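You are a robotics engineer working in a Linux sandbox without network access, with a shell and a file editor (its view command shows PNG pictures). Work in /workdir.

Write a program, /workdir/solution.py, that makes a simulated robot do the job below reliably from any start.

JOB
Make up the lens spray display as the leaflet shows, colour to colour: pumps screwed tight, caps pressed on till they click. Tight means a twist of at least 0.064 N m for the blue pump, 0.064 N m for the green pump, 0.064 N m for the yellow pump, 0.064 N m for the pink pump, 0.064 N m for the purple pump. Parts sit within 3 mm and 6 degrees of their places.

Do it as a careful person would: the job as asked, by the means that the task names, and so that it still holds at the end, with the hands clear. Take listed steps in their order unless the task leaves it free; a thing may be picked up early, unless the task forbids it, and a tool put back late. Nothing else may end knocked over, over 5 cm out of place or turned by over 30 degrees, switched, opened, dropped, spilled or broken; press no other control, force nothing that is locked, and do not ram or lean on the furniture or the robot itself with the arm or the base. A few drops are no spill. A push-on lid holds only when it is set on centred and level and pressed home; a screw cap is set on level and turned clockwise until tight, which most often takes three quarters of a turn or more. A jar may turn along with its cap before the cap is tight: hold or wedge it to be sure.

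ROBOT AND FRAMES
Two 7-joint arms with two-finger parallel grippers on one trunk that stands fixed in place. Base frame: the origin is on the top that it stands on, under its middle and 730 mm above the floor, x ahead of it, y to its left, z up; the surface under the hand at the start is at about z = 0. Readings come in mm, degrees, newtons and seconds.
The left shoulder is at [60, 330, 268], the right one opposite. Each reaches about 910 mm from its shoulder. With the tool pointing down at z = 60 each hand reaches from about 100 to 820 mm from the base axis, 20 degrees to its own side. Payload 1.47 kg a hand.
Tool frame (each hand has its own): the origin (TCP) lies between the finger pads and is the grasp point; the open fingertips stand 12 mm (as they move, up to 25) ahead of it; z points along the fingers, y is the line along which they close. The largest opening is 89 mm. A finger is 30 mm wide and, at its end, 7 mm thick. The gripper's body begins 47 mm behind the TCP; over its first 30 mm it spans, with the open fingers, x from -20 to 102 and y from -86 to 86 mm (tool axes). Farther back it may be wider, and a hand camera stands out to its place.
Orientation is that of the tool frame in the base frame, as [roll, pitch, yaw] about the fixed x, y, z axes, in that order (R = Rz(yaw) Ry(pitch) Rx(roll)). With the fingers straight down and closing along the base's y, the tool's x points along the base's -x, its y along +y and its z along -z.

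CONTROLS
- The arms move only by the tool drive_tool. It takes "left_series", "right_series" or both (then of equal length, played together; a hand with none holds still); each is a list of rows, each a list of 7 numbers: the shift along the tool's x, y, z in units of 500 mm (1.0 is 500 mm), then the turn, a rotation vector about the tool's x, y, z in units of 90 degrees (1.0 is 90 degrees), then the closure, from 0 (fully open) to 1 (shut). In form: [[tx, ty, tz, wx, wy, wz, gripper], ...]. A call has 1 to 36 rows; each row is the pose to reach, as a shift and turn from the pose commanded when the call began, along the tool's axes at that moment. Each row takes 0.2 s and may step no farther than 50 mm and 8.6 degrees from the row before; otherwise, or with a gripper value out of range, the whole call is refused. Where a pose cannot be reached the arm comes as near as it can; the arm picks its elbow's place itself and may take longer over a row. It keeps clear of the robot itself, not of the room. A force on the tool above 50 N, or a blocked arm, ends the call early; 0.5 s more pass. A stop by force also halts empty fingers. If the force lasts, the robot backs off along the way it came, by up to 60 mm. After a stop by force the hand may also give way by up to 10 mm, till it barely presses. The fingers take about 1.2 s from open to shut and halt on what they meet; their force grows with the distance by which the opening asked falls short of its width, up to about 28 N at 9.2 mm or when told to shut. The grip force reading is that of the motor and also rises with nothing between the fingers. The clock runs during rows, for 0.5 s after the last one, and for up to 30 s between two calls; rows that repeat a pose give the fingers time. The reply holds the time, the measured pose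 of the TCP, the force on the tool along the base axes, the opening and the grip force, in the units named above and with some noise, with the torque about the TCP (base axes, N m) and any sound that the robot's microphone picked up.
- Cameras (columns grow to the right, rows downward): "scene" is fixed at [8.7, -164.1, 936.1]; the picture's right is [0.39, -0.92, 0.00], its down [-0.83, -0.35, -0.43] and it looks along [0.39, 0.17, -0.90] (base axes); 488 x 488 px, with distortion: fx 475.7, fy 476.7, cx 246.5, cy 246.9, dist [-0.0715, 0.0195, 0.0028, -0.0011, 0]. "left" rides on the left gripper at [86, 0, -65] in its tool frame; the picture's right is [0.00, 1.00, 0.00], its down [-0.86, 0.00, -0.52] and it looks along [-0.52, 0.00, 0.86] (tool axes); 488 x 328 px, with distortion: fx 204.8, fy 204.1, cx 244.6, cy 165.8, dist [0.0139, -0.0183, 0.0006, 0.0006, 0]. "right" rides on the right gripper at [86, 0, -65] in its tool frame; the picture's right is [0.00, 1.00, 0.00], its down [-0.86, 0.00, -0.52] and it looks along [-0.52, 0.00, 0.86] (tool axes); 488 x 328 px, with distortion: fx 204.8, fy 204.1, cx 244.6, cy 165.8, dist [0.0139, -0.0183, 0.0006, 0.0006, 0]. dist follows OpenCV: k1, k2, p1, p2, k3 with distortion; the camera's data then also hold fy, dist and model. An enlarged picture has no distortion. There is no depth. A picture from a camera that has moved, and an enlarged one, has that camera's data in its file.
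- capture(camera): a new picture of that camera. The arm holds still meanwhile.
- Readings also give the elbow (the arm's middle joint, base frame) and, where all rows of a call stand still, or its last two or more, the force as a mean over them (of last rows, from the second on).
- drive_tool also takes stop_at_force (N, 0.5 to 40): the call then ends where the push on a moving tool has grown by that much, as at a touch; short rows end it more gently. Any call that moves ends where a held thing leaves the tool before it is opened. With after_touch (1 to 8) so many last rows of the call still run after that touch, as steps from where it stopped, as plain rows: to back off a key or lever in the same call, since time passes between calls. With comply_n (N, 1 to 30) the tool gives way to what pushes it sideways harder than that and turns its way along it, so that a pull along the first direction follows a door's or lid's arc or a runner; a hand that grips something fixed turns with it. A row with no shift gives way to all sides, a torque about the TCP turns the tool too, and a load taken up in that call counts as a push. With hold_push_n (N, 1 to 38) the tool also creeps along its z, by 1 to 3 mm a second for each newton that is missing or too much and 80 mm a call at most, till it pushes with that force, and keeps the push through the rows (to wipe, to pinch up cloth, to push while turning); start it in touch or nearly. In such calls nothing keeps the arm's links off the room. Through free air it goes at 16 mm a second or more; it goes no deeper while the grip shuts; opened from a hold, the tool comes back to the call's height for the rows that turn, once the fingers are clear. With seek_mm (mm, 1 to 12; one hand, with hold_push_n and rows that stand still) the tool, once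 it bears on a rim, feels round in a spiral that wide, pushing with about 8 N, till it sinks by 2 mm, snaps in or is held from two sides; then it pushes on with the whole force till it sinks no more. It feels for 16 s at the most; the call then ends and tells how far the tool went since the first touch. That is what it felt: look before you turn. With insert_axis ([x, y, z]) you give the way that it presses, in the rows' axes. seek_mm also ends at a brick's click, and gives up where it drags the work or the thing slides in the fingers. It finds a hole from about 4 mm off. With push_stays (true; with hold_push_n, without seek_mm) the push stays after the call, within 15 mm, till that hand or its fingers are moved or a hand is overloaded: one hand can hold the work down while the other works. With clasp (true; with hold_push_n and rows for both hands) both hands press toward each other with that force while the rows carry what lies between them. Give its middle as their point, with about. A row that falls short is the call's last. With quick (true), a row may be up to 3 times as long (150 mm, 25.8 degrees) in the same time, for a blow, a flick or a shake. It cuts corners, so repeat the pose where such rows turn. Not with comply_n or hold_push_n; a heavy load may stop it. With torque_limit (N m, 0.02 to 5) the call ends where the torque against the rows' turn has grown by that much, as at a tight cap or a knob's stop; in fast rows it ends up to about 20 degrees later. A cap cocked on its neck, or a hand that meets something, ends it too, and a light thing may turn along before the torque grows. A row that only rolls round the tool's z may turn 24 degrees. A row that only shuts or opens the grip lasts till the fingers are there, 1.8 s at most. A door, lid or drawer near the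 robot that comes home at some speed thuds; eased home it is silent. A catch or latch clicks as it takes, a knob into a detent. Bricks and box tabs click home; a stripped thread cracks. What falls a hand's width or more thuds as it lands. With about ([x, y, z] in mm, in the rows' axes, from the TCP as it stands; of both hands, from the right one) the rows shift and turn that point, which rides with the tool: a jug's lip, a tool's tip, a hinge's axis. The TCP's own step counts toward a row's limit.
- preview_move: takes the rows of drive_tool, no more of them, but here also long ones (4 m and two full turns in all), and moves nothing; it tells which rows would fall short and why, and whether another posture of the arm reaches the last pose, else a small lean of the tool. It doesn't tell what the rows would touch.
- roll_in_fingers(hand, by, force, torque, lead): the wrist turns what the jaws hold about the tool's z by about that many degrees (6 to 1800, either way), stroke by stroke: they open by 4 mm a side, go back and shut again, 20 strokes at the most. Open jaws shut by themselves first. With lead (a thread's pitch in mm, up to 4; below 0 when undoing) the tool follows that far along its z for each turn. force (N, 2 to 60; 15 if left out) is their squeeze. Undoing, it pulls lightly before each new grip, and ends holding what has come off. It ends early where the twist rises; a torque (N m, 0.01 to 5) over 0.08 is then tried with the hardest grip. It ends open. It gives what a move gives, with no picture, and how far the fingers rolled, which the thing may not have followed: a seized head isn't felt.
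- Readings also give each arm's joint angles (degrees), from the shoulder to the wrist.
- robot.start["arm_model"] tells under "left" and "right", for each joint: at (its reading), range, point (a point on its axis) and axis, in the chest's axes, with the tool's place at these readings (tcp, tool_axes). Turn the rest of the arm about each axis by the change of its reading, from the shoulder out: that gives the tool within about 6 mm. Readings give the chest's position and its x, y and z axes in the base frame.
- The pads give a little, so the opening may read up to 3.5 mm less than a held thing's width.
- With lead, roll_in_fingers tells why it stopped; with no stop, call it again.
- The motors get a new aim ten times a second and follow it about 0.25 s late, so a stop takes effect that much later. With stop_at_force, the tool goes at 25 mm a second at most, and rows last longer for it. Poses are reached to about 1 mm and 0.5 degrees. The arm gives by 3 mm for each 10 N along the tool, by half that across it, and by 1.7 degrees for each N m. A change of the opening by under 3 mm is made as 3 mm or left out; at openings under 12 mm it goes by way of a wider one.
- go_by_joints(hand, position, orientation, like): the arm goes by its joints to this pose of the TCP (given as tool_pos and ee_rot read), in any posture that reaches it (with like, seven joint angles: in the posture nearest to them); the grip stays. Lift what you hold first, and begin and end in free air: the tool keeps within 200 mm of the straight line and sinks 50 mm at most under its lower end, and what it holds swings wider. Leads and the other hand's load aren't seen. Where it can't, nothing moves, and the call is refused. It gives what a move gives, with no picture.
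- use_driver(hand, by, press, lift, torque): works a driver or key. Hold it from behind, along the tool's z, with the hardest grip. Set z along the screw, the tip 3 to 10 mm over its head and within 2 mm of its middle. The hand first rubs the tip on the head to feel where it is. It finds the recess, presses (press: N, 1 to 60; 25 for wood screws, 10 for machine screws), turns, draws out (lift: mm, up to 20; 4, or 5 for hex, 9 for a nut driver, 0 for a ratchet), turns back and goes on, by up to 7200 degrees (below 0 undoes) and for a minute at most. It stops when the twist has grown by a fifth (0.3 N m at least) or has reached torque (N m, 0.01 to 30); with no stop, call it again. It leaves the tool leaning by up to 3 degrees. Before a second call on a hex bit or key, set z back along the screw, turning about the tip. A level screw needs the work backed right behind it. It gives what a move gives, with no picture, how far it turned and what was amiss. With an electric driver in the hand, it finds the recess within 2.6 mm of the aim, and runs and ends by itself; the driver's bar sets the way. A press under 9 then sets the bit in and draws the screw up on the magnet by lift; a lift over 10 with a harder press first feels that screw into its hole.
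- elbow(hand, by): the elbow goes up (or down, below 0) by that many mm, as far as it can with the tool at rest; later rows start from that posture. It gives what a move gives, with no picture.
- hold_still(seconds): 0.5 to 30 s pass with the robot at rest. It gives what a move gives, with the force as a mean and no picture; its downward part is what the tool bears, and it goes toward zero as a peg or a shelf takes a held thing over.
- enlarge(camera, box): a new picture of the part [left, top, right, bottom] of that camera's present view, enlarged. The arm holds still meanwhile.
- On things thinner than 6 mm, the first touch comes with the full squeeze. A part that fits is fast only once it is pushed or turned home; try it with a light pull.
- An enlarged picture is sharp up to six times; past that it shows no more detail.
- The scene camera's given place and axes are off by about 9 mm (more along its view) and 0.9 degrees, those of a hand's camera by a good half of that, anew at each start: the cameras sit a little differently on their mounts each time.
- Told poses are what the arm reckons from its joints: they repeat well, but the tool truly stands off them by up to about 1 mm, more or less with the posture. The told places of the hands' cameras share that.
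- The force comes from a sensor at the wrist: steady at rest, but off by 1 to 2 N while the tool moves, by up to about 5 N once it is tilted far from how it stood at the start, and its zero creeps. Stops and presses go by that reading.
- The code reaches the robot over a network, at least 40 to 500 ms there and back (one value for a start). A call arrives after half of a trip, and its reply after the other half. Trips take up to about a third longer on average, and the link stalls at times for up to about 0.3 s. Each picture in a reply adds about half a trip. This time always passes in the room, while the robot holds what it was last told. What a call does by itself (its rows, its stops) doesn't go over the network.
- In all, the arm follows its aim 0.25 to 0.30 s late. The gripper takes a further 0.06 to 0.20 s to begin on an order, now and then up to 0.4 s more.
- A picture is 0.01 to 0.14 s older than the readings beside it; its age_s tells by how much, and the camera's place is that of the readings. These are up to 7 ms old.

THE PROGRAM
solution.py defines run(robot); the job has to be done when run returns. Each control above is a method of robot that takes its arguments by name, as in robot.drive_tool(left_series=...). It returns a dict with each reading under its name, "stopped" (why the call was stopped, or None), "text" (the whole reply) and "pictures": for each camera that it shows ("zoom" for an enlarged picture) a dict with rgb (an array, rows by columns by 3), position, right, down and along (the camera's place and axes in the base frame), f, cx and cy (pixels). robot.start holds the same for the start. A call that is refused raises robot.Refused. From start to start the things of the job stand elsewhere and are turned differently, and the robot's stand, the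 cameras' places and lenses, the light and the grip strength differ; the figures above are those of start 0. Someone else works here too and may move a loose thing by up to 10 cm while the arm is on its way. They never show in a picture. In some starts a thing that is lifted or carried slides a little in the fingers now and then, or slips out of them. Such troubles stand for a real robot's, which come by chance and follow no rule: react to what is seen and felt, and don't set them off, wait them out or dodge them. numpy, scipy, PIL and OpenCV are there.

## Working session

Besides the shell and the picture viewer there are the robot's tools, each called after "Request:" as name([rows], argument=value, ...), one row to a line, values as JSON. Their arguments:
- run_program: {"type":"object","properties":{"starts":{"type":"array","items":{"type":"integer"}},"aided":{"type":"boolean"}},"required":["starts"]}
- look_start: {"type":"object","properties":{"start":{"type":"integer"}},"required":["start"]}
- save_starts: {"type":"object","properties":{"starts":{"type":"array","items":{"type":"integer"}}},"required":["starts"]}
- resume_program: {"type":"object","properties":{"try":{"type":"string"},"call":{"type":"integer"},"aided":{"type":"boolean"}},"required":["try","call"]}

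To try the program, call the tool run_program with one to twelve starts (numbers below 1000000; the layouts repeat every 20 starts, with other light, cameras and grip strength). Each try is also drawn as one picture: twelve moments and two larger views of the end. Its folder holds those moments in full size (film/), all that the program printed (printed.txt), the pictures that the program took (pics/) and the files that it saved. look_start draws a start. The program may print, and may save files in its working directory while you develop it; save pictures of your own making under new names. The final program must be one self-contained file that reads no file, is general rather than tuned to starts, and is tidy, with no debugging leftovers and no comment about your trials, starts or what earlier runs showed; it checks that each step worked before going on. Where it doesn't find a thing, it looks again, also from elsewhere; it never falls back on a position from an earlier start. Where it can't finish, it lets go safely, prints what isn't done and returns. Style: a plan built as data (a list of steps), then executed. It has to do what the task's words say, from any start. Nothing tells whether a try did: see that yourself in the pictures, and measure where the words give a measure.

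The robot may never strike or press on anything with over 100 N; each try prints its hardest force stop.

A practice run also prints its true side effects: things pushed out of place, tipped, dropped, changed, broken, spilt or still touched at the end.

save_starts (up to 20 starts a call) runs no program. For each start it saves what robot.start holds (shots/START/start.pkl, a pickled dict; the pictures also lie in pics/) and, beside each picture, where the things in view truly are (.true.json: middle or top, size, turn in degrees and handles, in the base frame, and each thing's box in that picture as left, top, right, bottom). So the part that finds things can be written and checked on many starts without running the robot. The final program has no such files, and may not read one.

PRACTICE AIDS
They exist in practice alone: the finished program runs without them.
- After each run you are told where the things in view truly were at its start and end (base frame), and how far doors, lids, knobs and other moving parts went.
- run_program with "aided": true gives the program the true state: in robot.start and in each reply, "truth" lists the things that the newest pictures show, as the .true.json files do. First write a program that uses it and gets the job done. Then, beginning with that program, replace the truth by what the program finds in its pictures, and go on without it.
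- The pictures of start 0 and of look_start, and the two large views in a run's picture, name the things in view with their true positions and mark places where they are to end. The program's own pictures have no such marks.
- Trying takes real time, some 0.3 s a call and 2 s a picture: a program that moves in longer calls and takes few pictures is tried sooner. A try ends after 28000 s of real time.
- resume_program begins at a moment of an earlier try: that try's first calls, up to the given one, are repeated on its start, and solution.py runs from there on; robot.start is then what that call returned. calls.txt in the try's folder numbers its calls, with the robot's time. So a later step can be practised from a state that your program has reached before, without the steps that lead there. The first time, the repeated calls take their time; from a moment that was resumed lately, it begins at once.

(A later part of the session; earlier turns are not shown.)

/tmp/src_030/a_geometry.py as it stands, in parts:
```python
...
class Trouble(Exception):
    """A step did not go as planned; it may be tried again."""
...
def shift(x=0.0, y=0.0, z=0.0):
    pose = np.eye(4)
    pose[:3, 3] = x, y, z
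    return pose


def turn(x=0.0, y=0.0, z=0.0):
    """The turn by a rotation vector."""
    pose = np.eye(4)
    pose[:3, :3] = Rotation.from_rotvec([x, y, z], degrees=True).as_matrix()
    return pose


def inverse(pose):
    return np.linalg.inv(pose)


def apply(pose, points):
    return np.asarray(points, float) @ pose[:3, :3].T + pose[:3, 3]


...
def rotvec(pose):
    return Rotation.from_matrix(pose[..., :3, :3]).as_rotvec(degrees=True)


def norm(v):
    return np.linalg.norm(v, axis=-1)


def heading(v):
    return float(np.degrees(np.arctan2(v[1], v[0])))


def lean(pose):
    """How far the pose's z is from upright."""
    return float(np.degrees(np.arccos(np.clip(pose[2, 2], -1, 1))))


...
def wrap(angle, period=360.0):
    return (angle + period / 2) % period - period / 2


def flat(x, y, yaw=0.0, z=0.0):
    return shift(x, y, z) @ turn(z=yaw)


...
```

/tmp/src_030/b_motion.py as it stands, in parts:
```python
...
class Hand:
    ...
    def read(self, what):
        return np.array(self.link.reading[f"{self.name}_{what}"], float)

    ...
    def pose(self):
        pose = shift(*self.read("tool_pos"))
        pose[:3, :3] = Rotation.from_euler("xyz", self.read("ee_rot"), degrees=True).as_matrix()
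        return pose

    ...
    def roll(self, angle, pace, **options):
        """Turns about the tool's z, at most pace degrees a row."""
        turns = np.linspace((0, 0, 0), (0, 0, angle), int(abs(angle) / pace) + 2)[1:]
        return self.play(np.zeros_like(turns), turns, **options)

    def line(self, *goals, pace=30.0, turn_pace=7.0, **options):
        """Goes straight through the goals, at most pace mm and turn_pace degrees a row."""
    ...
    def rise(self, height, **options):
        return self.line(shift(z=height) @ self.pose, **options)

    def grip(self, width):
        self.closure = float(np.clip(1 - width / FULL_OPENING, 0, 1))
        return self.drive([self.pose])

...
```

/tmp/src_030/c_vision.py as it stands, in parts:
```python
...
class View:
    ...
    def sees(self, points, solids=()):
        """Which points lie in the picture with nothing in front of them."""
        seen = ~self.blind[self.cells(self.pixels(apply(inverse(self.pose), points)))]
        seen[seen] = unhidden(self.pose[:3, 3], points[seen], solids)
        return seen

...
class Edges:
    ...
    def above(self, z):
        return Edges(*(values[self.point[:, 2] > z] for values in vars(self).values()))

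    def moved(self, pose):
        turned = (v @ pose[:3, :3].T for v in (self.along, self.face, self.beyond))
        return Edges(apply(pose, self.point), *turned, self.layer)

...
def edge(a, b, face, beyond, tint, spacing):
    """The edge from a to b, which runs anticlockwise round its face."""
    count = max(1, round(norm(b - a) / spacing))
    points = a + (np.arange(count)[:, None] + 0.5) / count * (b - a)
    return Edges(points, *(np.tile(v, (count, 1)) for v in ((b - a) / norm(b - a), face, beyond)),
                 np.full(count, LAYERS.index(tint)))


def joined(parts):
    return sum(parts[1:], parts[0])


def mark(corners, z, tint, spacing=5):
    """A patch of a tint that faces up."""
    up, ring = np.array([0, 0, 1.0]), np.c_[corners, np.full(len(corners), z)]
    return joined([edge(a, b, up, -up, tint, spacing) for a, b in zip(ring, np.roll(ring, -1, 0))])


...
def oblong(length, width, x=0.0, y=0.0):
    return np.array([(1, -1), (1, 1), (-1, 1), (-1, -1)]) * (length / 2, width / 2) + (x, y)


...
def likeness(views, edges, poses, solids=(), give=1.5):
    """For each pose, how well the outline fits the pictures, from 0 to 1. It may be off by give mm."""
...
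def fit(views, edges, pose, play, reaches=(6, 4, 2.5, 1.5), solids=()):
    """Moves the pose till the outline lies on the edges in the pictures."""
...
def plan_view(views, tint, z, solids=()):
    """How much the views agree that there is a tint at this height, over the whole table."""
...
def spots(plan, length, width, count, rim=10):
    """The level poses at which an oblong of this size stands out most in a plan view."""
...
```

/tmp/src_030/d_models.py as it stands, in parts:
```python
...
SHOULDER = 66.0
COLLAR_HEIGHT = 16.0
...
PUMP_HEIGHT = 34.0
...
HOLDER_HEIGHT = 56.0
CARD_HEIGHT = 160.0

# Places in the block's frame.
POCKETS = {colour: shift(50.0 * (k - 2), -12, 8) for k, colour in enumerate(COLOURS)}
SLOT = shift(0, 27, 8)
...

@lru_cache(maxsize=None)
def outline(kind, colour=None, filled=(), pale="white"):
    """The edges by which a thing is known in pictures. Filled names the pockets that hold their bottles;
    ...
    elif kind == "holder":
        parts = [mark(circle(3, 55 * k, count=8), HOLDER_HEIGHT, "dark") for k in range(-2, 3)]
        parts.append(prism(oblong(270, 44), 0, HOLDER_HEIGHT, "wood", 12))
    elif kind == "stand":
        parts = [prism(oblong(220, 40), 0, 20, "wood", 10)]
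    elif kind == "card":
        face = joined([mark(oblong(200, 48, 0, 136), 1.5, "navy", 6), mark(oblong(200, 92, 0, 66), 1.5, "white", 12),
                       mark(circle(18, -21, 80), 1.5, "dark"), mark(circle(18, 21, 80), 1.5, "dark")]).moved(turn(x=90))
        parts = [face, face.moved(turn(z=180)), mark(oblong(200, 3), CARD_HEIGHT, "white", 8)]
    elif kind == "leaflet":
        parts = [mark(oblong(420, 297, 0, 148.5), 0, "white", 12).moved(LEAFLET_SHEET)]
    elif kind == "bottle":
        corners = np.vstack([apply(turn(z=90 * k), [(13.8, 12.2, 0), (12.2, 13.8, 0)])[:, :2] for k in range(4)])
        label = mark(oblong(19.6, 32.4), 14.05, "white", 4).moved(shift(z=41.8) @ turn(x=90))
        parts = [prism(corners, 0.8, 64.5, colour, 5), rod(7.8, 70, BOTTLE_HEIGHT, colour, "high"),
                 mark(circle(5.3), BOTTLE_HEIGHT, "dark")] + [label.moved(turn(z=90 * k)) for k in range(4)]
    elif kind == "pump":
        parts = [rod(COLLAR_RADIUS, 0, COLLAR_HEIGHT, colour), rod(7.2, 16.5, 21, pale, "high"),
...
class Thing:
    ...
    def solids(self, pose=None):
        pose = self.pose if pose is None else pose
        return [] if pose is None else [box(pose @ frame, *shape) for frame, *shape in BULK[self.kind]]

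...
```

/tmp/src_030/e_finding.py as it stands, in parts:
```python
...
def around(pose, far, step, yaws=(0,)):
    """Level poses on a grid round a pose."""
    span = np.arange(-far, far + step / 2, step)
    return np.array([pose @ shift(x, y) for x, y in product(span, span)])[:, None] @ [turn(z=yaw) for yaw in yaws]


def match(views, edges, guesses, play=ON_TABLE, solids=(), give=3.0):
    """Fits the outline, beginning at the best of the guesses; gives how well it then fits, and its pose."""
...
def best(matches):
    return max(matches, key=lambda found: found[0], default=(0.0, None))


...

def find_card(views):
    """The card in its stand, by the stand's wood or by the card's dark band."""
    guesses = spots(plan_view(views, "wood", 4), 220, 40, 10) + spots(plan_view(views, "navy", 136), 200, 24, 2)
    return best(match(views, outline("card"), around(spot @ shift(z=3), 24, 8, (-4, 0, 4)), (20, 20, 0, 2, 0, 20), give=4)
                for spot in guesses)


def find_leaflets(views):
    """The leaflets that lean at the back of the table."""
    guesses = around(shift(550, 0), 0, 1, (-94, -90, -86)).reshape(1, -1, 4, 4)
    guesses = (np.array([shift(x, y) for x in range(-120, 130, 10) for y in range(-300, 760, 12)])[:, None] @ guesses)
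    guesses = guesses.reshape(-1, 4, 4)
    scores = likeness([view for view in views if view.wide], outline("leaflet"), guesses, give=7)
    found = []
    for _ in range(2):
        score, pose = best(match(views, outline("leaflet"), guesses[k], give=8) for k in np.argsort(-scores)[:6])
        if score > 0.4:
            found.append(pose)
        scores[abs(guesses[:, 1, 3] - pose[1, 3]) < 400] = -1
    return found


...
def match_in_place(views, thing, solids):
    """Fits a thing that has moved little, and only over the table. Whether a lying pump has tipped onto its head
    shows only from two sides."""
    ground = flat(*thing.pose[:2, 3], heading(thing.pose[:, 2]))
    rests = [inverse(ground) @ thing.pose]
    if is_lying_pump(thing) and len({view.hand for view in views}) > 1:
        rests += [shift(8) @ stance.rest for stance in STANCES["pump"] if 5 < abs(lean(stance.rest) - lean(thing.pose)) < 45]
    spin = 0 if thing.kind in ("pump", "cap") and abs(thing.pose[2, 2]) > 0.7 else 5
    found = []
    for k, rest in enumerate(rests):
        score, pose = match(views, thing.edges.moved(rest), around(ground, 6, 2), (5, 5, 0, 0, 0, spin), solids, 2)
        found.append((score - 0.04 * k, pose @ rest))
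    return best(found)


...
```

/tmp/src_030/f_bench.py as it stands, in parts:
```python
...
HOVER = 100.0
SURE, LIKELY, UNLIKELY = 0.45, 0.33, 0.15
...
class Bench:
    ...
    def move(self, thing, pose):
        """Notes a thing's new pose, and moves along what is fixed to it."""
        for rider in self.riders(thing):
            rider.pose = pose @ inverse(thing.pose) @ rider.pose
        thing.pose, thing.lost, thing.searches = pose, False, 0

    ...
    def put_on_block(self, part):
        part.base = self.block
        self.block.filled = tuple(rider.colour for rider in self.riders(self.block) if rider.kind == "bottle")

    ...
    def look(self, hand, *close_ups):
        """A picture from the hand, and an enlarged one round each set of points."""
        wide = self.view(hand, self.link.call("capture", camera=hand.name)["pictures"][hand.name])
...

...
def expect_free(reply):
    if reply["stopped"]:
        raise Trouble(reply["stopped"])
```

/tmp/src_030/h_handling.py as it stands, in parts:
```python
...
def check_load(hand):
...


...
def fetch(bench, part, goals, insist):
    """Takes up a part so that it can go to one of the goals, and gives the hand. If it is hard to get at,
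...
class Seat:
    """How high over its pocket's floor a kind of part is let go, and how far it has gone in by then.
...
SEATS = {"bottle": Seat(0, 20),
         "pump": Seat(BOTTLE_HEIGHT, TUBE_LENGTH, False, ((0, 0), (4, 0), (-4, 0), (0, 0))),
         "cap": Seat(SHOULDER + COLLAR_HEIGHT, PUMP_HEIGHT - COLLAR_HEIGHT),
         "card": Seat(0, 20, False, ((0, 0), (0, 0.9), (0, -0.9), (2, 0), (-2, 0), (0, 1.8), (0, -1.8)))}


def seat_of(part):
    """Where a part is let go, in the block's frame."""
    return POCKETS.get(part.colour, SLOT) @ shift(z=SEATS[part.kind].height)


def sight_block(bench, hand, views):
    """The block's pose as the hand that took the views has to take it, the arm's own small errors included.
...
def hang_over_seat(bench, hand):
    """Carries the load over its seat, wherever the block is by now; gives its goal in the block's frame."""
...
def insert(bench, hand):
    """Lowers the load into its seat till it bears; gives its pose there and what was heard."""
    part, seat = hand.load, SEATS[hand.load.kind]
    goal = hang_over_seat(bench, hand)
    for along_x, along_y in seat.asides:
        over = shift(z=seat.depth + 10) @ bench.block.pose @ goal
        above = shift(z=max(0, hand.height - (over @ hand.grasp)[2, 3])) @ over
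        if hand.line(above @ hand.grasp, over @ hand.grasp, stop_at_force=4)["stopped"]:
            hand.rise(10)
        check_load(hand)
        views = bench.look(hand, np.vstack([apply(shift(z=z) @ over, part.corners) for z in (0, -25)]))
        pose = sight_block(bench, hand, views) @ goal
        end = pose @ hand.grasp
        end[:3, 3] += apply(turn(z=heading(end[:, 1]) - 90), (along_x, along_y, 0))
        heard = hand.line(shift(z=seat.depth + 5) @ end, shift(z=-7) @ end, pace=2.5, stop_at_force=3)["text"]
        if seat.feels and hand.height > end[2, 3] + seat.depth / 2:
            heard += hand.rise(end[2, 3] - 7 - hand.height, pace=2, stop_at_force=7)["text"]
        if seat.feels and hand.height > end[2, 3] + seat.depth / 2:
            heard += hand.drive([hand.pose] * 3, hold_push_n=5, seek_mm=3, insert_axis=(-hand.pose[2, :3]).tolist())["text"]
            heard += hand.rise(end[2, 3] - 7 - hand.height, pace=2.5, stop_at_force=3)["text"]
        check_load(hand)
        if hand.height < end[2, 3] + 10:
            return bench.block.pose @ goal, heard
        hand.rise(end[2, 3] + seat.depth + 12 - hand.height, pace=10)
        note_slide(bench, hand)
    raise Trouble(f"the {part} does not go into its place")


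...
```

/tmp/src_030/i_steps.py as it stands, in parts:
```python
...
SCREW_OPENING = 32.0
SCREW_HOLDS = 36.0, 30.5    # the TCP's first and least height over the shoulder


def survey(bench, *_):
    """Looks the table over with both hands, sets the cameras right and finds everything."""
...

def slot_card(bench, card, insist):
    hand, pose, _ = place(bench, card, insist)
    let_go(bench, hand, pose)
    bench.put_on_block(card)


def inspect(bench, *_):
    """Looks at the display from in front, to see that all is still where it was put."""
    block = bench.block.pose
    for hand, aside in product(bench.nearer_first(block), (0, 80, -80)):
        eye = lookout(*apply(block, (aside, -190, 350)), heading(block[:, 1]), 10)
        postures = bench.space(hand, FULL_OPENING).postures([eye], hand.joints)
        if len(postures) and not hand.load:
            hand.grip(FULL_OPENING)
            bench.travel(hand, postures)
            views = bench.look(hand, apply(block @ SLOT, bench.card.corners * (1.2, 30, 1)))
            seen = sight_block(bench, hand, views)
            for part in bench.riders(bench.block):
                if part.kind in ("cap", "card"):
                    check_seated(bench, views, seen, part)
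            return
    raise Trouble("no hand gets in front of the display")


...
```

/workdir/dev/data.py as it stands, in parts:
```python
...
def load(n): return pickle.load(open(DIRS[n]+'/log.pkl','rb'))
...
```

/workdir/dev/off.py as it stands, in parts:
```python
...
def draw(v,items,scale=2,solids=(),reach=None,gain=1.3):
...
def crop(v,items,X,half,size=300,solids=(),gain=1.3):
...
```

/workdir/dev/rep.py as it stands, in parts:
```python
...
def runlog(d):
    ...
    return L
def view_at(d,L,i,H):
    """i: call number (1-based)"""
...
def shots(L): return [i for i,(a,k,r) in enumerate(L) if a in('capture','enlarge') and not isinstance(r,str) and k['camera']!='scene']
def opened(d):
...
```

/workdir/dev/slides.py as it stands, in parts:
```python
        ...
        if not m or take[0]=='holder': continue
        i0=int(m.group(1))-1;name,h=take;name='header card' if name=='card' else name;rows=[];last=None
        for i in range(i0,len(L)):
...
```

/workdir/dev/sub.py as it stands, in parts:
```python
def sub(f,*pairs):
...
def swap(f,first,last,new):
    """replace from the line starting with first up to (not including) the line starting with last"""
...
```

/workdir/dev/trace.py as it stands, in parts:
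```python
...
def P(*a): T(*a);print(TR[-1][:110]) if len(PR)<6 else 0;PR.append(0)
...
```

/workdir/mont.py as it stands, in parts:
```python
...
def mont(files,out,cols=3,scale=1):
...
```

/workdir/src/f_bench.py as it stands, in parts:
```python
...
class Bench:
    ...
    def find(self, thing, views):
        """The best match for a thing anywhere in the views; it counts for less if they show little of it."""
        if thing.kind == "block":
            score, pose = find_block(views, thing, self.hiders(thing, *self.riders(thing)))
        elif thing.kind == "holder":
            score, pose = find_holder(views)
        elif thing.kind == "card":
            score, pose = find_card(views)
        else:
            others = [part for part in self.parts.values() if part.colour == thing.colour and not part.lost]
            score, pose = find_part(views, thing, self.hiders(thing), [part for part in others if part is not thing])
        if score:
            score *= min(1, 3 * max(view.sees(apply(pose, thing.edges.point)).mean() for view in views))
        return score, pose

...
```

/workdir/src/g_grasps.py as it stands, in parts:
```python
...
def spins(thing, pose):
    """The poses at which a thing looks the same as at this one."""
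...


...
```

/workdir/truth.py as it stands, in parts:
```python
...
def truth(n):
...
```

View /tmp/m.png

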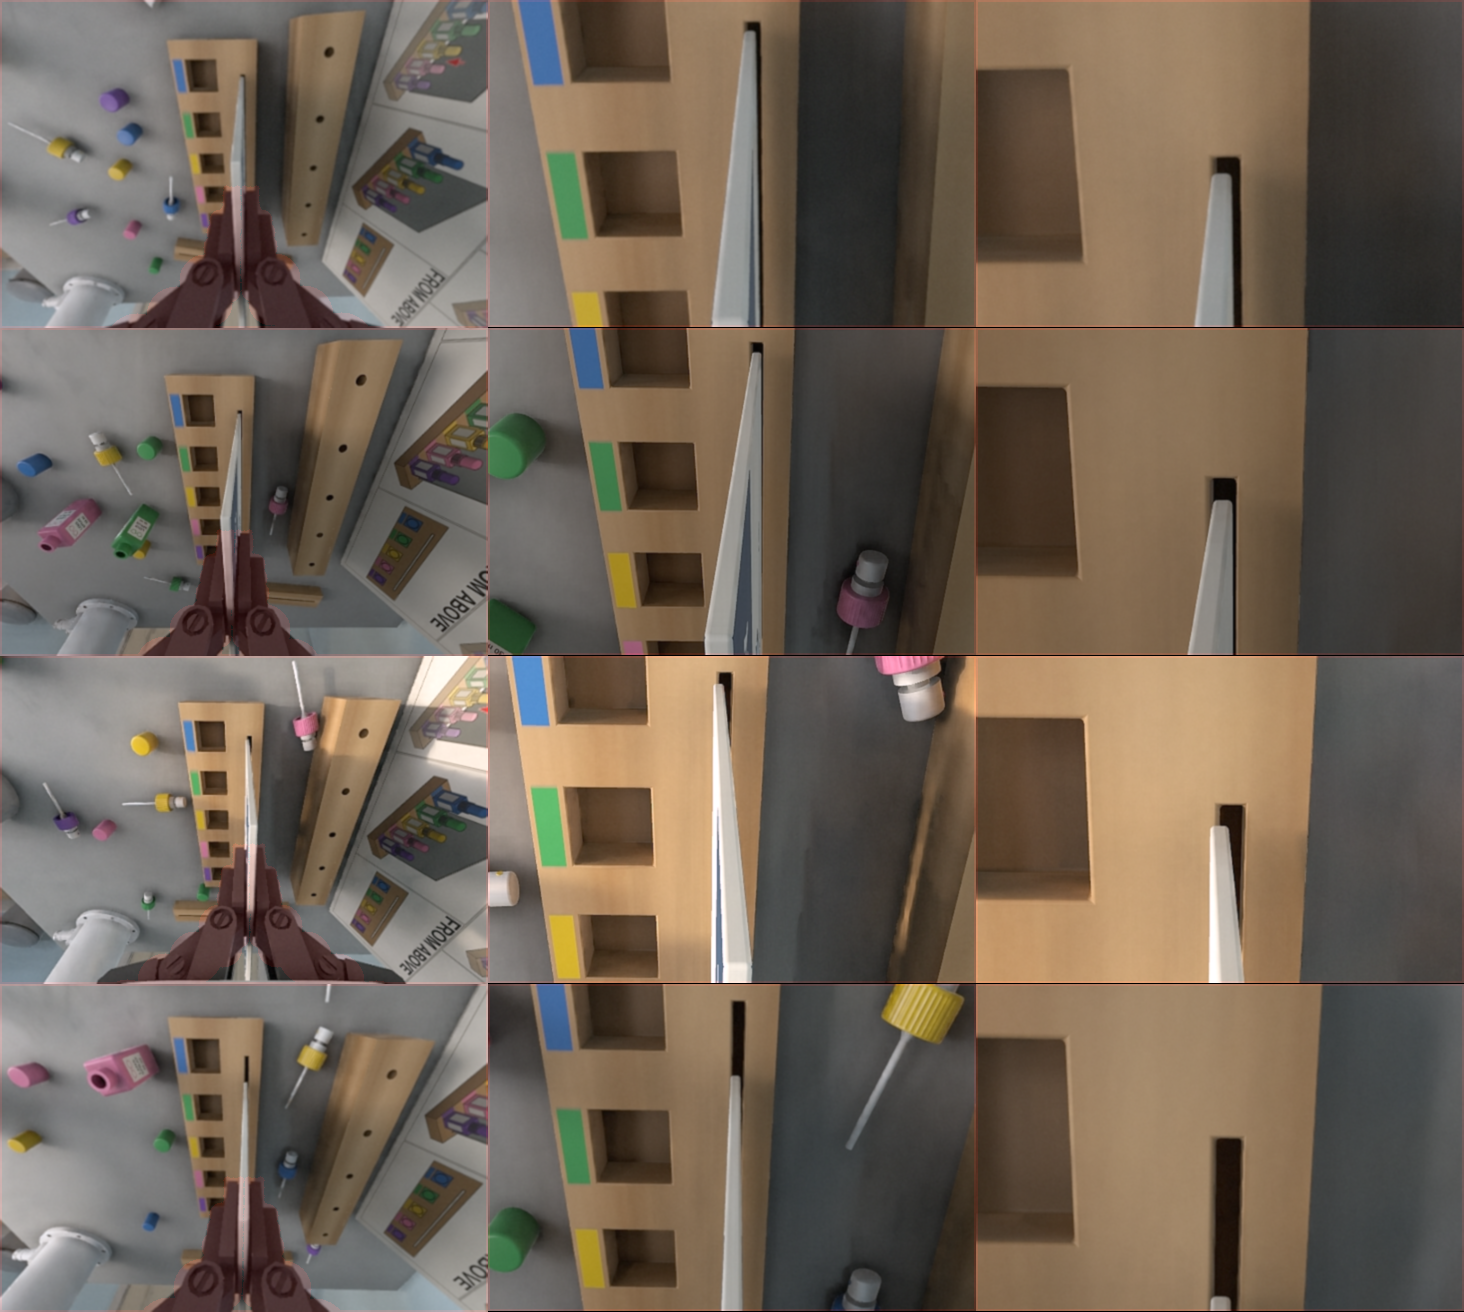

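```bash
cd /workdir; cat > /tmp/c2.py <<'E'
exec(open('/workdir/dev/rep.py').read())
def card_corner():
    x=np.eye(3)[0]
    ring=[np.array(p,float) for p in ((100,-1.5,60),(100,-1.5,0),(100,1.5,0),(100,1.5,60))]
    return joined([edge(a,b,x,-x,"white",s) for a,b,s in zip(ring,ring[1:],(10,0.3,10))])
CC=card_corner()
ims=[]
for s in (53,55,56,62,64,65,66,67,68,69,70,71):
    d=f'031_start{s}';L,H,blk=opened(d);N=[n for n in pickle.load(open(f'/workdir/runs/{d}/notes.pkl','rb')) if 'block' in n]
    for n in N[:2]:
        i=n['i']
        V=[view_at(d,L,i+k,H) for k in (1,2,3)]
        held=n['tool']@inverse(n['grasp'])
        if n['grasp'][0,0]<0: held=held@turn(z=180)
        t=V[0].truth.get('header card')
        G=np.array([held@shift(x,y) for x in np.arange(-26,26,.5) for y in np.arange(-3,3.1,.5)])
        sc=likeness(V[1:2],CC,G,give=0.7)
        k=sc.argmax();p=fit(V[1:2],CC,G[k],(1,1,0,0,0,0),(1,0.7))
        off=(inverse(held)@G)[:,0,3];second=sc[abs(off-off[k])>3].max()
        print(s,round(sc[k],2),round(second,2),(inverse(held)@G[k])[:3,3],(inverse(held)@p)[:3,3],'true',t and (np.array(t['centre'])-apply(held,(0,0,80)))@held[:3,:3],round(likeness(V[1:2],CC,p[None],give=.7)[0],2))
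        ims.append(crop(V[1],[(CC,p)],apply(p,(100,0,0)),12,240))
mont(ims,'/tmp/m.png',6)
E
python3 /tmp/c2.py
```

```text
53 0.91 0.55 [-1.5  0.   0. ] [-0.93 -0.21  0.  ] true [0.05 0.76 0.23] 0.9
55 0.87 0.71 [5. 0. 0.] [ 5.73  0.35 -0.  ] true [ 3.19  0.04 -4.87] 0.85
55 0.86 0.75 [ 5.  0. -0.] [ 5.75  0.36 -0.  ] true [ 2.55 -0.29 -4.62] 0.84
56 0.91 0.48 [-0.5 -0.5  0. ] [-0.81 -0.22  0.  ] true [0.63 0.74 0.3 ] 0.92
62 0.92 0.55 [-1.5  0.  -0. ] [-0.69  0.03  0.  ] true [-1.01  0.03 -0.45] 0.92
64 0.92 0.56 [-0.5 -0.5  0. ] [ 0.05 -0.28 -0.  ] true [ 0.42  0.2  -0.67] 0.92
65 0.92 0.58 [-1.5  0.   0. ] [-0.9  -0.45 -0.  ] true [0.23 1.17 0.05] 0.9
66 0.92 0.56 [-2.  -0.5 -0. ] [-1.6  -0.19  0.  ] true [-1.57 -0.97  0.33] 0.92
67 0.92 0.56 [-2. -0. -0.] [-1.43 -0.04 -0.  ] true [-0.59 -0.07  0.44] 0.92
68 0.9 0.54 [-0.5  0.   0. ] [-0.63 -0.07 -0.  ] true [-0.04 -0.51  0.73] 0.9
69 0.92 0.57 [-1.5 -0.5 -0. ] [-1.04 -0.33  0.  ] true [ 0.22 -0.64  0.07] 0.92
70 0.92 0.55 [-22.   0.  -0.] [-21.41  -0.18  -0.  ] true [-20.91   0.56   0.46] 0.92
71 0.91 0.55 [-1.5  0.   0. ] [-1.29 -0.17  0.  ] true [-1.68 -0.01  0.32] 0.9
```

View /tmp/m.png

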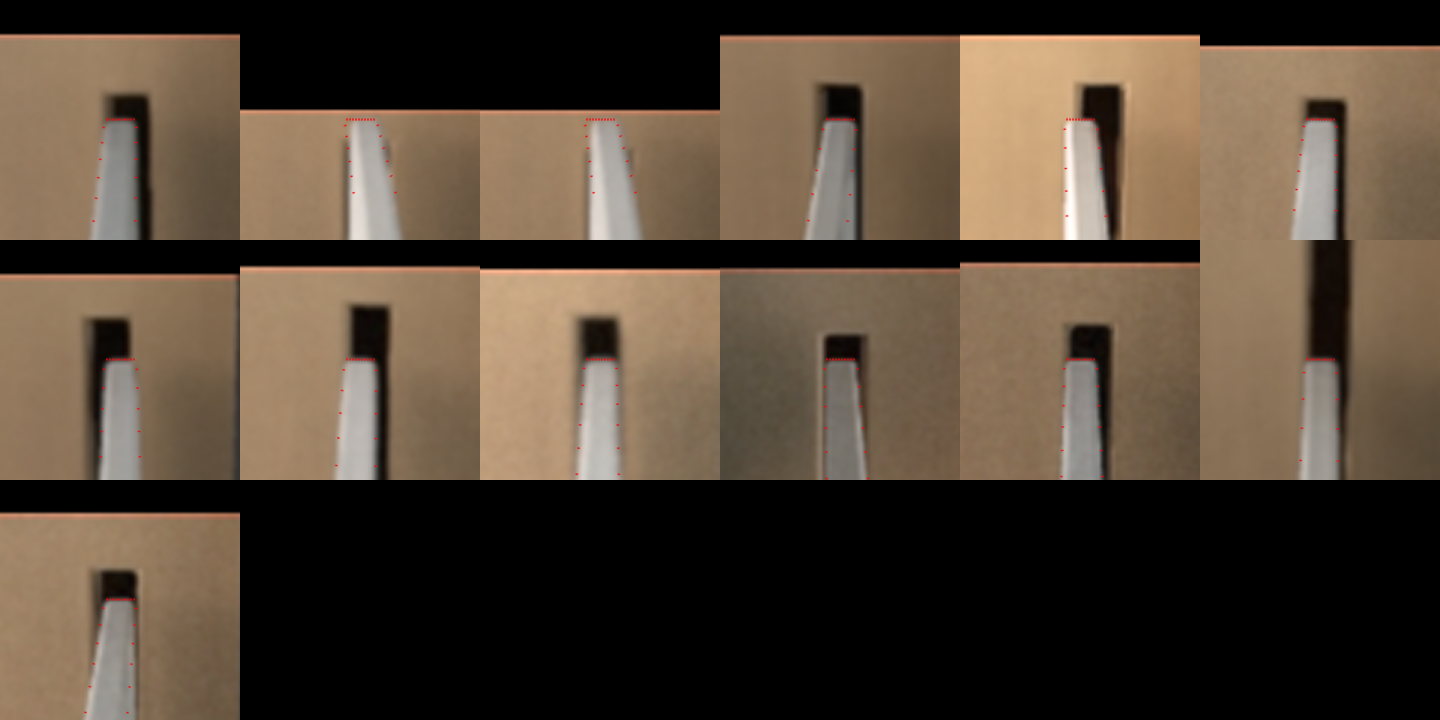

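```bash
cd /workdir; cat > /tmp/c3.py <<'E'
exec(open('/workdir/dev/rep.py').read())
import re
up=np.eye(3)[2]
ring=np.c_[oblong(200,3),np.full(4,160)]
TOP=joined([edge(a,b,up,-up,"white",s) for a,b,s in zip(ring,np.roll(ring,-1,0),(0.4,8,0.4,8))])
ims=[]
for s in (53,55,56,62,64,65,66,67,68,69,70,71):
    d=f'031_start{s}';L,H,blk=opened(d);tr=open(f'/workdir/runs/{d}/trace.txt').read().split('\n')
    k=[int(l.split()[0]) for l in tr if 'TAKE' in l][0];i=[j for j in shots(L) if j>k][0]
    V=[view_at(d,L,i+k,H) for k in (0,1)]
    t=V[0].truth.get('header card');P=flat(*t['centre'][:2],t['yaw'],3)
    G=np.array([P@shift(x,y)@turn(z=a) for x in np.arange(-24,25,2) for y in np.arange(-12,12.1,1) for a in np.arange(-3,3.1,.5)])
    sc=likeness(V[:1],TOP,G,give=1.2);k=sc.argmax();p=fit(V,TOP,G[k],(3,3,0,0,0,2),(2,1,1))
    e=inverse(P)@p
    print(s,round(sc[k],2),e[:3,3],rotvec(e),t['tilt'],t['centre'],round(likeness(V,TOP,p[None])[0],2),apply(inverse(P),V[0].pose[:3,3]))
    if len(ims)<9: ims.append(draw(V[1],[(TOP,p)],1))
mont(ims,'/tmp/m.png',3)
E
python3 /tmp/c3.py
```

```text
53 0.76 [18.38  2.33 -0.  ] [-0.   -0.   -0.39] 2 [396.0, -205.0, 83.0] 0.8 [127.35   2.27 308.48]
55 0.7 [17.28  1.23  0.  ] [ 0.    0.   -0.38] 2 [437.0, -303.0, 83.0] 0.78 [124.89   5.99 310.6 ]
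56 0.77 [21.61  2.53 -0.  ] [-0.   -0.    0.13] 2 [399.0, -230.0, 83.0] 0.71 [134.14   0.54 304.51]
62 0.71 [-16.22   3.5    0.  ] [-0.   -0.    0.25] 2 [330.0, -253.0, 83.0] 0.58 [-134.36    1.5   316.77]
64 0.76 [-11.48   3.33  -0.  ] [-0.    0.    0.22] 2 [355.0, -241.0, 83.0] 0.78 [-123.38    4.94  306.89]
65 0.79 [21.82  0.76  0.  ] [ 0.    0.   -0.37] 2 [343.0, -235.0, 83.0] 0.81 [134.12   1.96 308.62]
66 0.8 [-15.51   3.06  -0.  ] [ 0.    0.   -0.09] 2 [315.0, -243.0, 83.0] 0.85 [-135.32    6.54  309.58]
67 0.8 [-12.68   2.71  -0.  ] [-0.   0.  -0.1] 2 [355.0, -193.0, 83.0] 0.84 [-127.29    5.14  300.97]
68 0.77 [21.22  3.11 -0.  ] [ 0.   -0.    0.06] 2 [345.0, -217.0, 83.0] 0.82 [132.35   7.2  315.4 ]
69 0.81 [20.23  2.24 -0.  ] [-0.    0.   -0.49] 2 [426.0, -215.0, 83.0] 0.85 [132.48   3.92 316.72]
70 0.73 [-20.89   3.08   0.  ] [-0.   -0.   -0.07] 2 [379.0, -350.0, 83.0] 0.76 [-144.54    3.74  297.91]
71 0.8 [-9.65  3.15  0.  ] [-0.   -0.    0.12] 2 [336.0, -217.0, 83.0] 0.81 [-127.3     8.52  302.05]
```

View /tmp/m.png

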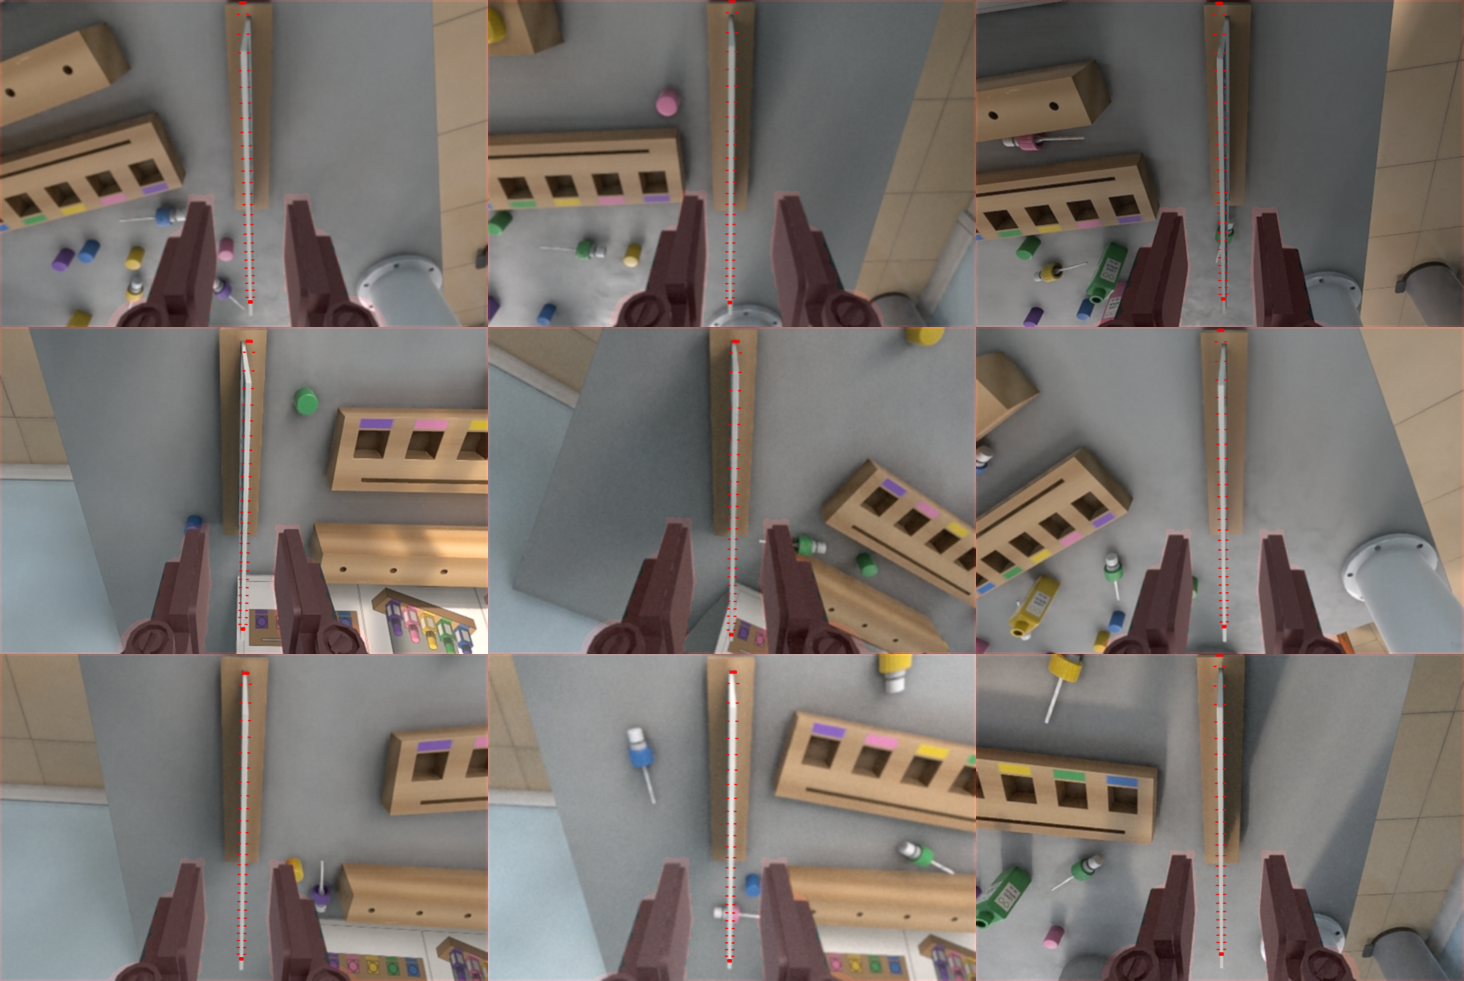

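```bash
cd /workdir; ls runs/030_start52 runs/030_start52/film; cat > /tmp/c4.py <<'E'
exec(open('/workdir/dev/rep.py').read())
for d in sorted(glob.glob('/workdir/runs/0[23][0-9]_*')):
    d=os.path.basename(d)
    if d<'026': continue
    try: L=runlog(d)
    except Exception: continue
    last=None
    for a,k,r in L[::-1]:
        if not isinstance(r,str):
            T={t['name']:t for t in r.get('truth',[])}
            if 'header card' in T and 'counter block' in T: last=T;break
    if last:
        b=last['counter block'];c=last['header card'];B=flat(*b['centre'][:2],b['yaw'])
        print(d,apply(inverse(B),c['centre']),c['yaw']-b['yaw'],c['tilt'])
print(c)
d='031_start64';L,H,blk=opened(d)
V=[view_at(d,L,i,H) for i in shots(L)[:24]]
t=[v.truth['header card'] for v in V if 'header card' in v.truth][0];P=flat(*t['centre'][:2],t['yaw'],3)
ims=[]
for sgn in (1,-1):
    c=[v for v in V if v.sees(apply(P,[[0,0,80]])).all() and sgn*apply(inverse(P),v.pose[:3,3])[1]>40]
    for v in sorted(c,key=lambda v:-v.focal*abs(apply(inverse(P),v.pose[:3,3])[1])/norm(apply(inverse(P),v.pose[:3,3]))**2)[:2]:
        print(sgn,apply(inverse(P),v.pose[:3,3]));ims.append(crop(v,[],apply(P,(0,0,80)),130,300))
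mont(ims,'/tmp/m.png',4)
E
python3 /tmp/c4.py
```

```text
runs/030_start52:
calls.txt
film
film.png
log.pkl
notes.pkl
pics
printed.txt
solution.py
trace.txt

runs/030_start52/film:
00_0s.png
01_30s.png
02_96s.png
03_123s.png
04_180s.png
05_230s.png
06_323s.png
07_406s.png
08_571s.png
09_712s.png
10_931s.png
11_1000s.png
026_start20 [262.51  26.75  83.  ] 85.0 2
026_start22 [224.95   4.93  83.  ] 91.0 2
026_start25 [255. -37.  83.] 59.0 2
026_start30 [279.  21.  83.] 91.0 2
027_start40 [261.  52.  83.] 88.0 1
027_start41 [230.07  -1.99  83.  ] 90.0 3
027_start42 [223.  -0.  83.] 90.0 2
027_start43 [320.   1. 251.] 180.0 9
027_start44 [262.97  11.12  83.  ] 116.0 2
027_start45 [259.55 -29.47  83.  ] 60.0 2
027_start46 [284.28 -10.67  83.  ] 84.0 3
027_start47 [159.58  93.17  83.  ] 117.0 3
027_start48 [-198.93  -52.34   83.  ] -82.0 2
027_start49 [284.05  68.5   83.  ] 82.0 2
027_start50 [289.55  28.06  83.  ] 92.0 2
027_start51 [273.33  40.78  83.  ] 91.0 2
030_start52 [ 0. 27. 88.] 180.0 0
030_start53 [-0.41 27.02 88.  ] 179.0 0
030_start54 [-0.38 22.   88.  ] 0.0 4
030_start55 [-0.6  23.01 88.  ] 0.0 4
030_start56 [-0.38 22.   88.  ] 180.0 4
030_start57 [-1.01 28.98 88.  ] 0.0 1
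030_start58 [-0.22 30.08 88.  ] 180.0 2
030_start59 [ 0.44 29.27 88.  ] 180.0 2
030_start60 [-1.06 27.05 88.  ] 179.0 0
030_start61 [-1. 25. 88.] 0.0 1
030_start62 [  5.  28. 118.] 0.0 1
030_start63 [ 0. 22. 88.] 0.0 4
031_start53 [ 2.63 26.17 98.  ] 179.0 6
031_start55 [-10.05  27.37  98.  ] 180.0 6
031_start56 [ 0.51 28.01 98.  ] 180.0 6
031_start62 [ 0. 27. 98.] 0.0 6
031_start64 [ 0. 27. 98.] 0.0 6
031_start65 [ 0. 32. 98.] 180.0 7
031_start66 [403.08 -13.23  86.  ] 172.0 8
031_start67 [ -3.77 -59.32  54.  ] -5.0 90
031_start68 [ 1.39 26.65 98.  ] -180.0 6
031_start69 [440.88 -43.59  80.  ] -5.0 0
031_start70 [ 1.51 28.98 88.  ] 0.0 1
031_start71 [382.44  35.68  90.  ] 181.0 7
{'name': 'header card', 'centre': [329.0, -326.0, 90.0], 'size': [200.0, 3.0, 160.0], 'yaw': 90.0, 'tilt': 7, 'foot_top_z': [-2.0, 182.0]}
1 [ 60.62 147.55 362.49]
1 [140.23 273.53 372.44]
-1 [-101.46 -116.63  392.83]
-1 [-101.46 -116.63  392.83]
```

View /tmp/m.png

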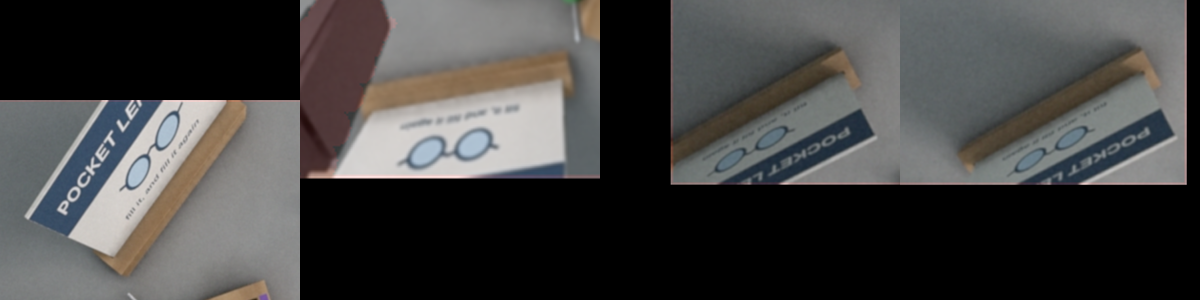

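```bash
cd /workdir; cat > /tmp/e1.py <<'E'
exec(open('/workdir/dev/sub.py').read())
sub('d_models.py',
('''CARD_HEIGHT = 160.0
''','''CARD_HEIGHT = 160.0
SLOT_DEPTH = 20.0
'''),
('''        parts = [face, face.moved(turn(z=180)), mark(oblong(200, 3), CARD_HEIGHT, "white", 8)]
''','''        parts = [face, face.moved(turn(z=180)), CARD_TOP]
'''),
('''@lru_cache(maxsize=None)
def outline(''','''def card_corner():
    """The foot of the card's end face on the side of its x."""
    out, ring = np.array([1.0, 0, 0]), np.array([(99.4, -1.5, 60), (99.4, -1.5, 0), (99.4, 1.5, 0), (99.4, 1.5, 60)])
    return joined([edge(a, b, out, -out, "white", spacing) for a, b, spacing in zip(ring, ring[1:], (10, 0.3, 10))])


CARD_TOP = mark(oblong(200, 3), CARD_HEIGHT, "white", 8)


@lru_cache(maxsize=None)
def outline('''))
swap('e_finding.py','def find_card(','def find_leaflets(','''def find_card(views):
    """The card in its stand, by the stand's wood or by the card's dark band."""
    guesses = spots(plan_view(views, "wood", 4), 220, 40, 10) + spots(plan_view(views, "navy", 136), 200, 24, 2)
    score, pose = best(match(views, outline("card"), around(spot @ shift(z=3), 24, 8, (-4, 0, 4)),
                             (20, 20, 0, 2, 0, 20), give=4) for spot in guesses)
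    if not score:
        return score, pose
    stand_score, pose = match_in_stand(views, pose)
    return min(score, stand_score), pose


def match_in_stand(views, card):
    """Places the card by its stand, which shows well from every side."""
    ground = flat(*card[:2, 3], heading(card[:, 0]))
    guesses = [ground @ shift(x, y) for x, y in product(range(-24, 25, 3), range(-6, 7, 3))]
    score, stand = match(views, outline("stand"), guesses, solids=Thing("card").solids(card))
    return score, stand @ shift(z=3)


''')
sub('e_finding.py',
('''    ground = flat(*thing.pose[:2, 3], heading(thing.pose[:, 2]))
''','''    if thing.kind == "card":
        return match_in_stand(views, thing.pose)
    ground = flat(*thing.pose[:2, 3], heading(thing.pose[:, 2]))
'''))
sub('h_handling.py',
('''         "cap": Seat(SHOULDER + COLLAR_HEIGHT, PUMP_HEIGHT - COLLAR_HEIGHT),
         "card": Seat(0, 20, False, ((0, 0), (0, 0.9), (0, -0.9), (2, 0), (-2, 0), (0, 1.8), (0, -1.8)))}
''','''         "cap": Seat(SHOULDER + COLLAR_HEIGHT, PUMP_HEIGHT - COLLAR_HEIGHT)}
'''),
('''    return POCKETS.get(part.colour, SLOT) @ shift(z=SEATS[part.kind].height)
''','''    return SLOT if part.kind == "card" else POCKETS[part.colour] @ shift(z=SEATS[part.kind].height)
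'''),
('''        if seat.feels and hand.height > end[2, 3] + seat.depth / 2:
            heard += hand.rise(end[2, 3] - 7 - hand.height, pace=2, stop_at_force=7)["text"]
        if seat.feels and hand.height > end[2, 3] + seat.depth / 2:
''','''
        def is_short(by):
            return hand.height > end[2, 3] + by and "snap" not in heard

        if seat.feels and is_short(seat.depth / 2):
            heard += hand.rise(end[2, 3] - 7 - hand.height, pace=2, stop_at_force=7)["text"]
        if seat.feels and is_short(seat.depth / 2):
'''),
('''        if hand.height < end[2, 3] + 10:
''','''        if not is_short(10):
'''))
swap('i_steps.py','def slot_card(','def inspect(','''def square_card(hand, pose):
    """Presses the card's edge on the block's top at this pose. That levels it in the fingers and tells how
    high it hangs in them."""
    end = pose @ hand.grasp
    hand.line(shift(z=max(0, hand.height - end[2, 3])) @ end, shift(z=25) @ end, stop_at_force=4)
    stopped = hand.line(shift(z=-10) @ end, pace=2, stop_at_force=10)["stopped"]
    check_load(hand)
    if not stopped or hand.height > end[2, 3] + 25:
        raise Trouble("the card does not come down on the block")
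    hand.grasp = shift(z=hand.height - end[2, 3]) @ hand.grasp


def sight_card(hand, view):
    """Notes where the card's corner is seen to be."""
    guesses = [hand.load_pose @ shift(x, y) for x, y in product(np.arange(-26, 26, 0.5), np.arange(-3, 3.1, 0.5))]
    score, pose = match([view], card_corner(), guesses, (1, 1, 0, 0, 0, 0), give=0.7)
    if score > SURE:
        hand.grasp = inverse(pose) @ hand.pose


def enter_slot(bench, hand):
    """Leads the card into the slot, the corner that the camera sees first; gives its pose there."""
    def tipped(pose, height):
        return pose @ shift(100, 0, height) @ turn(y=2.5) @ shift(-100) @ hand.grasp

    if hand.grasp[0, 0] < 0:
        hand.grasp = turn(z=180) @ hand.grasp
    goal = hang_over_seat(bench, hand)
    for aside in CARD_ASIDES:
        square_card(hand, bench.block.pose @ shift(0, -9, SLOT_DEPTH) @ goal)
        hand.line(shift(z=10) @ hand.pose, tipped(bench.block.pose @ goal, SLOT_DEPTH + 7), pace=8)
        views = bench.look(hand, apply(hand.load_pose, np.c_[oblong(64, 64, 100), np.zeros(4)]))
        sight_card(hand, views[1])
        pose = sight_block(bench, hand, views) @ goal @ shift(*aside)
        floor = pose @ hand.grasp
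        if not hand.line(tipped(pose, SLOT_DEPTH + 5), tipped(pose, SLOT_DEPTH - 4), pace=1, stop_at_force=2.5)["stopped"]:
            hand.line(tipped(pose, 8), shift(z=3) @ floor, shift(z=-5) @ floor, pace=2.5, stop_at_force=3.5)
        check_load(hand)
        if hand.height < floor[2, 3] + 3:
            return bench.block.pose @ goal
        hand.rise(floor[2, 3] + SLOT_DEPTH + 25 - hand.height, pace=8)
    raise Trouble("the card does not go into the slot")


def card_lean(bench, hand):
    """How far the card in the slot leans, as the hand sees its top edge from above."""
    card = bench.card
    views = bench.look(hand, apply(card.pose, card.corners))
    upright = sight_block(bench, hand, views) @ inverse(bench.block.pose) @ card.pose
    guesses = [upright @ turn(x=angle) for angle in np.arange(-5, 5.1, 0.25)]
    score, pose = match(views, CARD_TOP, guesses, (0, 0, 0, 2, 0, 0.3), give=1.2)
    return lean(pose) if score > UNLIKELY else 90.0


def slot_card(bench, card, insist):
    """The slot has play, so the fingers open only a little and leave the card balanced upright on its edge."""
    hand = fetch(bench, card, spins(card, bench.block.pose @ SLOT), insist)
    bench.move(card, enter_slot(bench, hand))
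    bench.put_on_block(card)
    hand.load, hold = None, hand.pose
    for tries in range(6):
        if tries:
            hand.grip(36)
            expect_free(hand.line(hold, stop_at_force=4))
            hand.grip(0)
        hand.grip(CARD_PLAY)
        hand.line(shift(z=1) @ hand.pose, pace=0.2)
        expect_free(hand.rise(36, pace=4))
        expect_free(hand.rise(HOVER - 36))
        if card_lean(bench, hand) < 1.3:
            return
    raise Trouble("the card does not stand upright")


''')
sub('i_steps.py',('''SCREW_HOLDS = 36.0, 30.5    # the TCP's first and least height over the shoulder
''','''SCREW_HOLDS = 36.0, 30.5    # the TCP's first and least height over the shoulder
CARD_ASIDES = (0, 0), (0, 0), (0, 0.8), (0, -0.8), (1, 0), (-1.5, 0), (0, 1.5), (0, -1.5)
CARD_PLAY = 7.0
'''))
E
python3 /tmp/e1.py; cat > /tmp/c5.py <<'E'
exec(open('/workdir/dev/rep.py').read())
for d in sorted(glob.glob('/workdir/runs/03[01]_*')):
    d=os.path.basename(d);L,H,blk=opened(d)
    V=[view_at(d,L,i,H) for i in shots(L)[:24]]
    t=[v.truth['header card'] for v in V if 'header card' in v.truth][0];P=flat(*t['centre'][:2],t['yaw'],3)
    s,p=find_card(V);e=inverse(P)@p
    tr=open(f'/workdir/runs/{d}/trace.txt').read().split('\n')
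    k=[int(l.split()[0]) for l in tr if 'TAKE card' in l][0];i=[j for j in shots(L) if j>k][0]
    V=[view_at(d,L,i+k,H) for k in (0,1)]
    s2,p2=match_in_stand(V,p);e2=inverse(P)@p2
    print(d,round(s,2),e[:2,3],round(wrap(heading(e[:,0]),180),1),'| hover',round(s2,2),e2[:2,3],round(wrap(heading(e2[:,0]),180),1),flush=True)
E
timeout 560 python3 /tmp/c5.py
```

```text
030_start52 0.72 [ 0.87 -2.77] 0.2 | hover 0.79 [ 0.81 -2.35] 0.2
030_start53 0.6 [ 0.48 -2.12] -0.5 | hover 0.77 [ 0.65 -2.14] -0.6
030_start54 0.68 [-0.31 -1.39] -0.2 | hover 0.82 [ 0.52 -1.89] -0.3
030_start55 0.63 [ 0.15 -3.32] -0.4 | hover 0.79 [-0.54 -3.73] -0.3
030_start56 0.78 [ 0.34 -2.22] 0.0 | hover 0.83 [-0.15 -1.89] 0.2
030_start57 0.7 [ 0.67 -1.72] 0.1 | hover 0.78 [ 0.45 -1.48] 0.1
030_start58 0.55 [-1.15 -2.01] -0.2 | hover 0.75 [-0.98 -2.11] -0.1
030_start59 0.56 [-0.51 -2.4 ] 0.3 | hover 0.79 [-0.88 -2.26] 0.4
030_start60 0.71 [ 0.33 -1.56] -0.0 | hover 0.81 [-1.2 -2.9] -0.1
030_start61 0.62 [-0.12 -2.12] 0.0 | hover 0.81 [ 0.56 -2.57] 0.1
030_start62 0.79 [ 0.72 -1.63] 0.1 | hover 0.81 [ 0.86 -0.67] 0.0
030_start63 0.64 [ 0.21 -1.85] -0.3 | hover 0.86 [ 0.64 -1.77] -0.2
031_start53 0.6 [ 0.97 -1.72] -0.4 | hover 0.78 [-1.51 -3.21] -0.4
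031_start55 0.64 [-0.32 -3.25] -0.3 | hover 0.82 [-0.63 -3.04] -0.3
031_start56 0.76 [ 0.15 -1.75] 0.1 | hover 0.82 [-2.4  -2.33] 0.1
031_start62 0.76 [ 0.54 -1.39] 0.1 | hover 0.81 [ 0.78 -0.74] 0.1
031_start64 0.57 [-0.51 -1.81] 0.2 | hover 0.78 [ 0.9  -1.07] 0.2
031_start65 0.72 [ 0.76 -2.81] -0.6 | hover 0.78 [-2.26 -3.98] -0.4
031_start66 0.68 [ 0.12 -1.35] -0.1 | hover 0.84 [ 2.13 -1.69] -0.2
031_start67 0.52 [-0.16 -1.96] -0.2 | hover 0.75 [ 0.38 -1.86] -0.2
031_start68 0.63 [ 0.57 -1.97] -0.1 | hover 0.8 [-0.4  -1.78] 0.2
031_start69 0.69 [ 0.04 -2.34] -0.4 | hover 0.8 [-1.73 -2.22] -0.4
031_start70 0.52 [-0.13 -2.3 ] -0.3 | hover 0.82 [ 0.15 -1.24] -0.1
031_start71 0.7 [-0.38 -2.03] -0.2 | hover 0.83 [ 0.32 -1.36] 0.1
```

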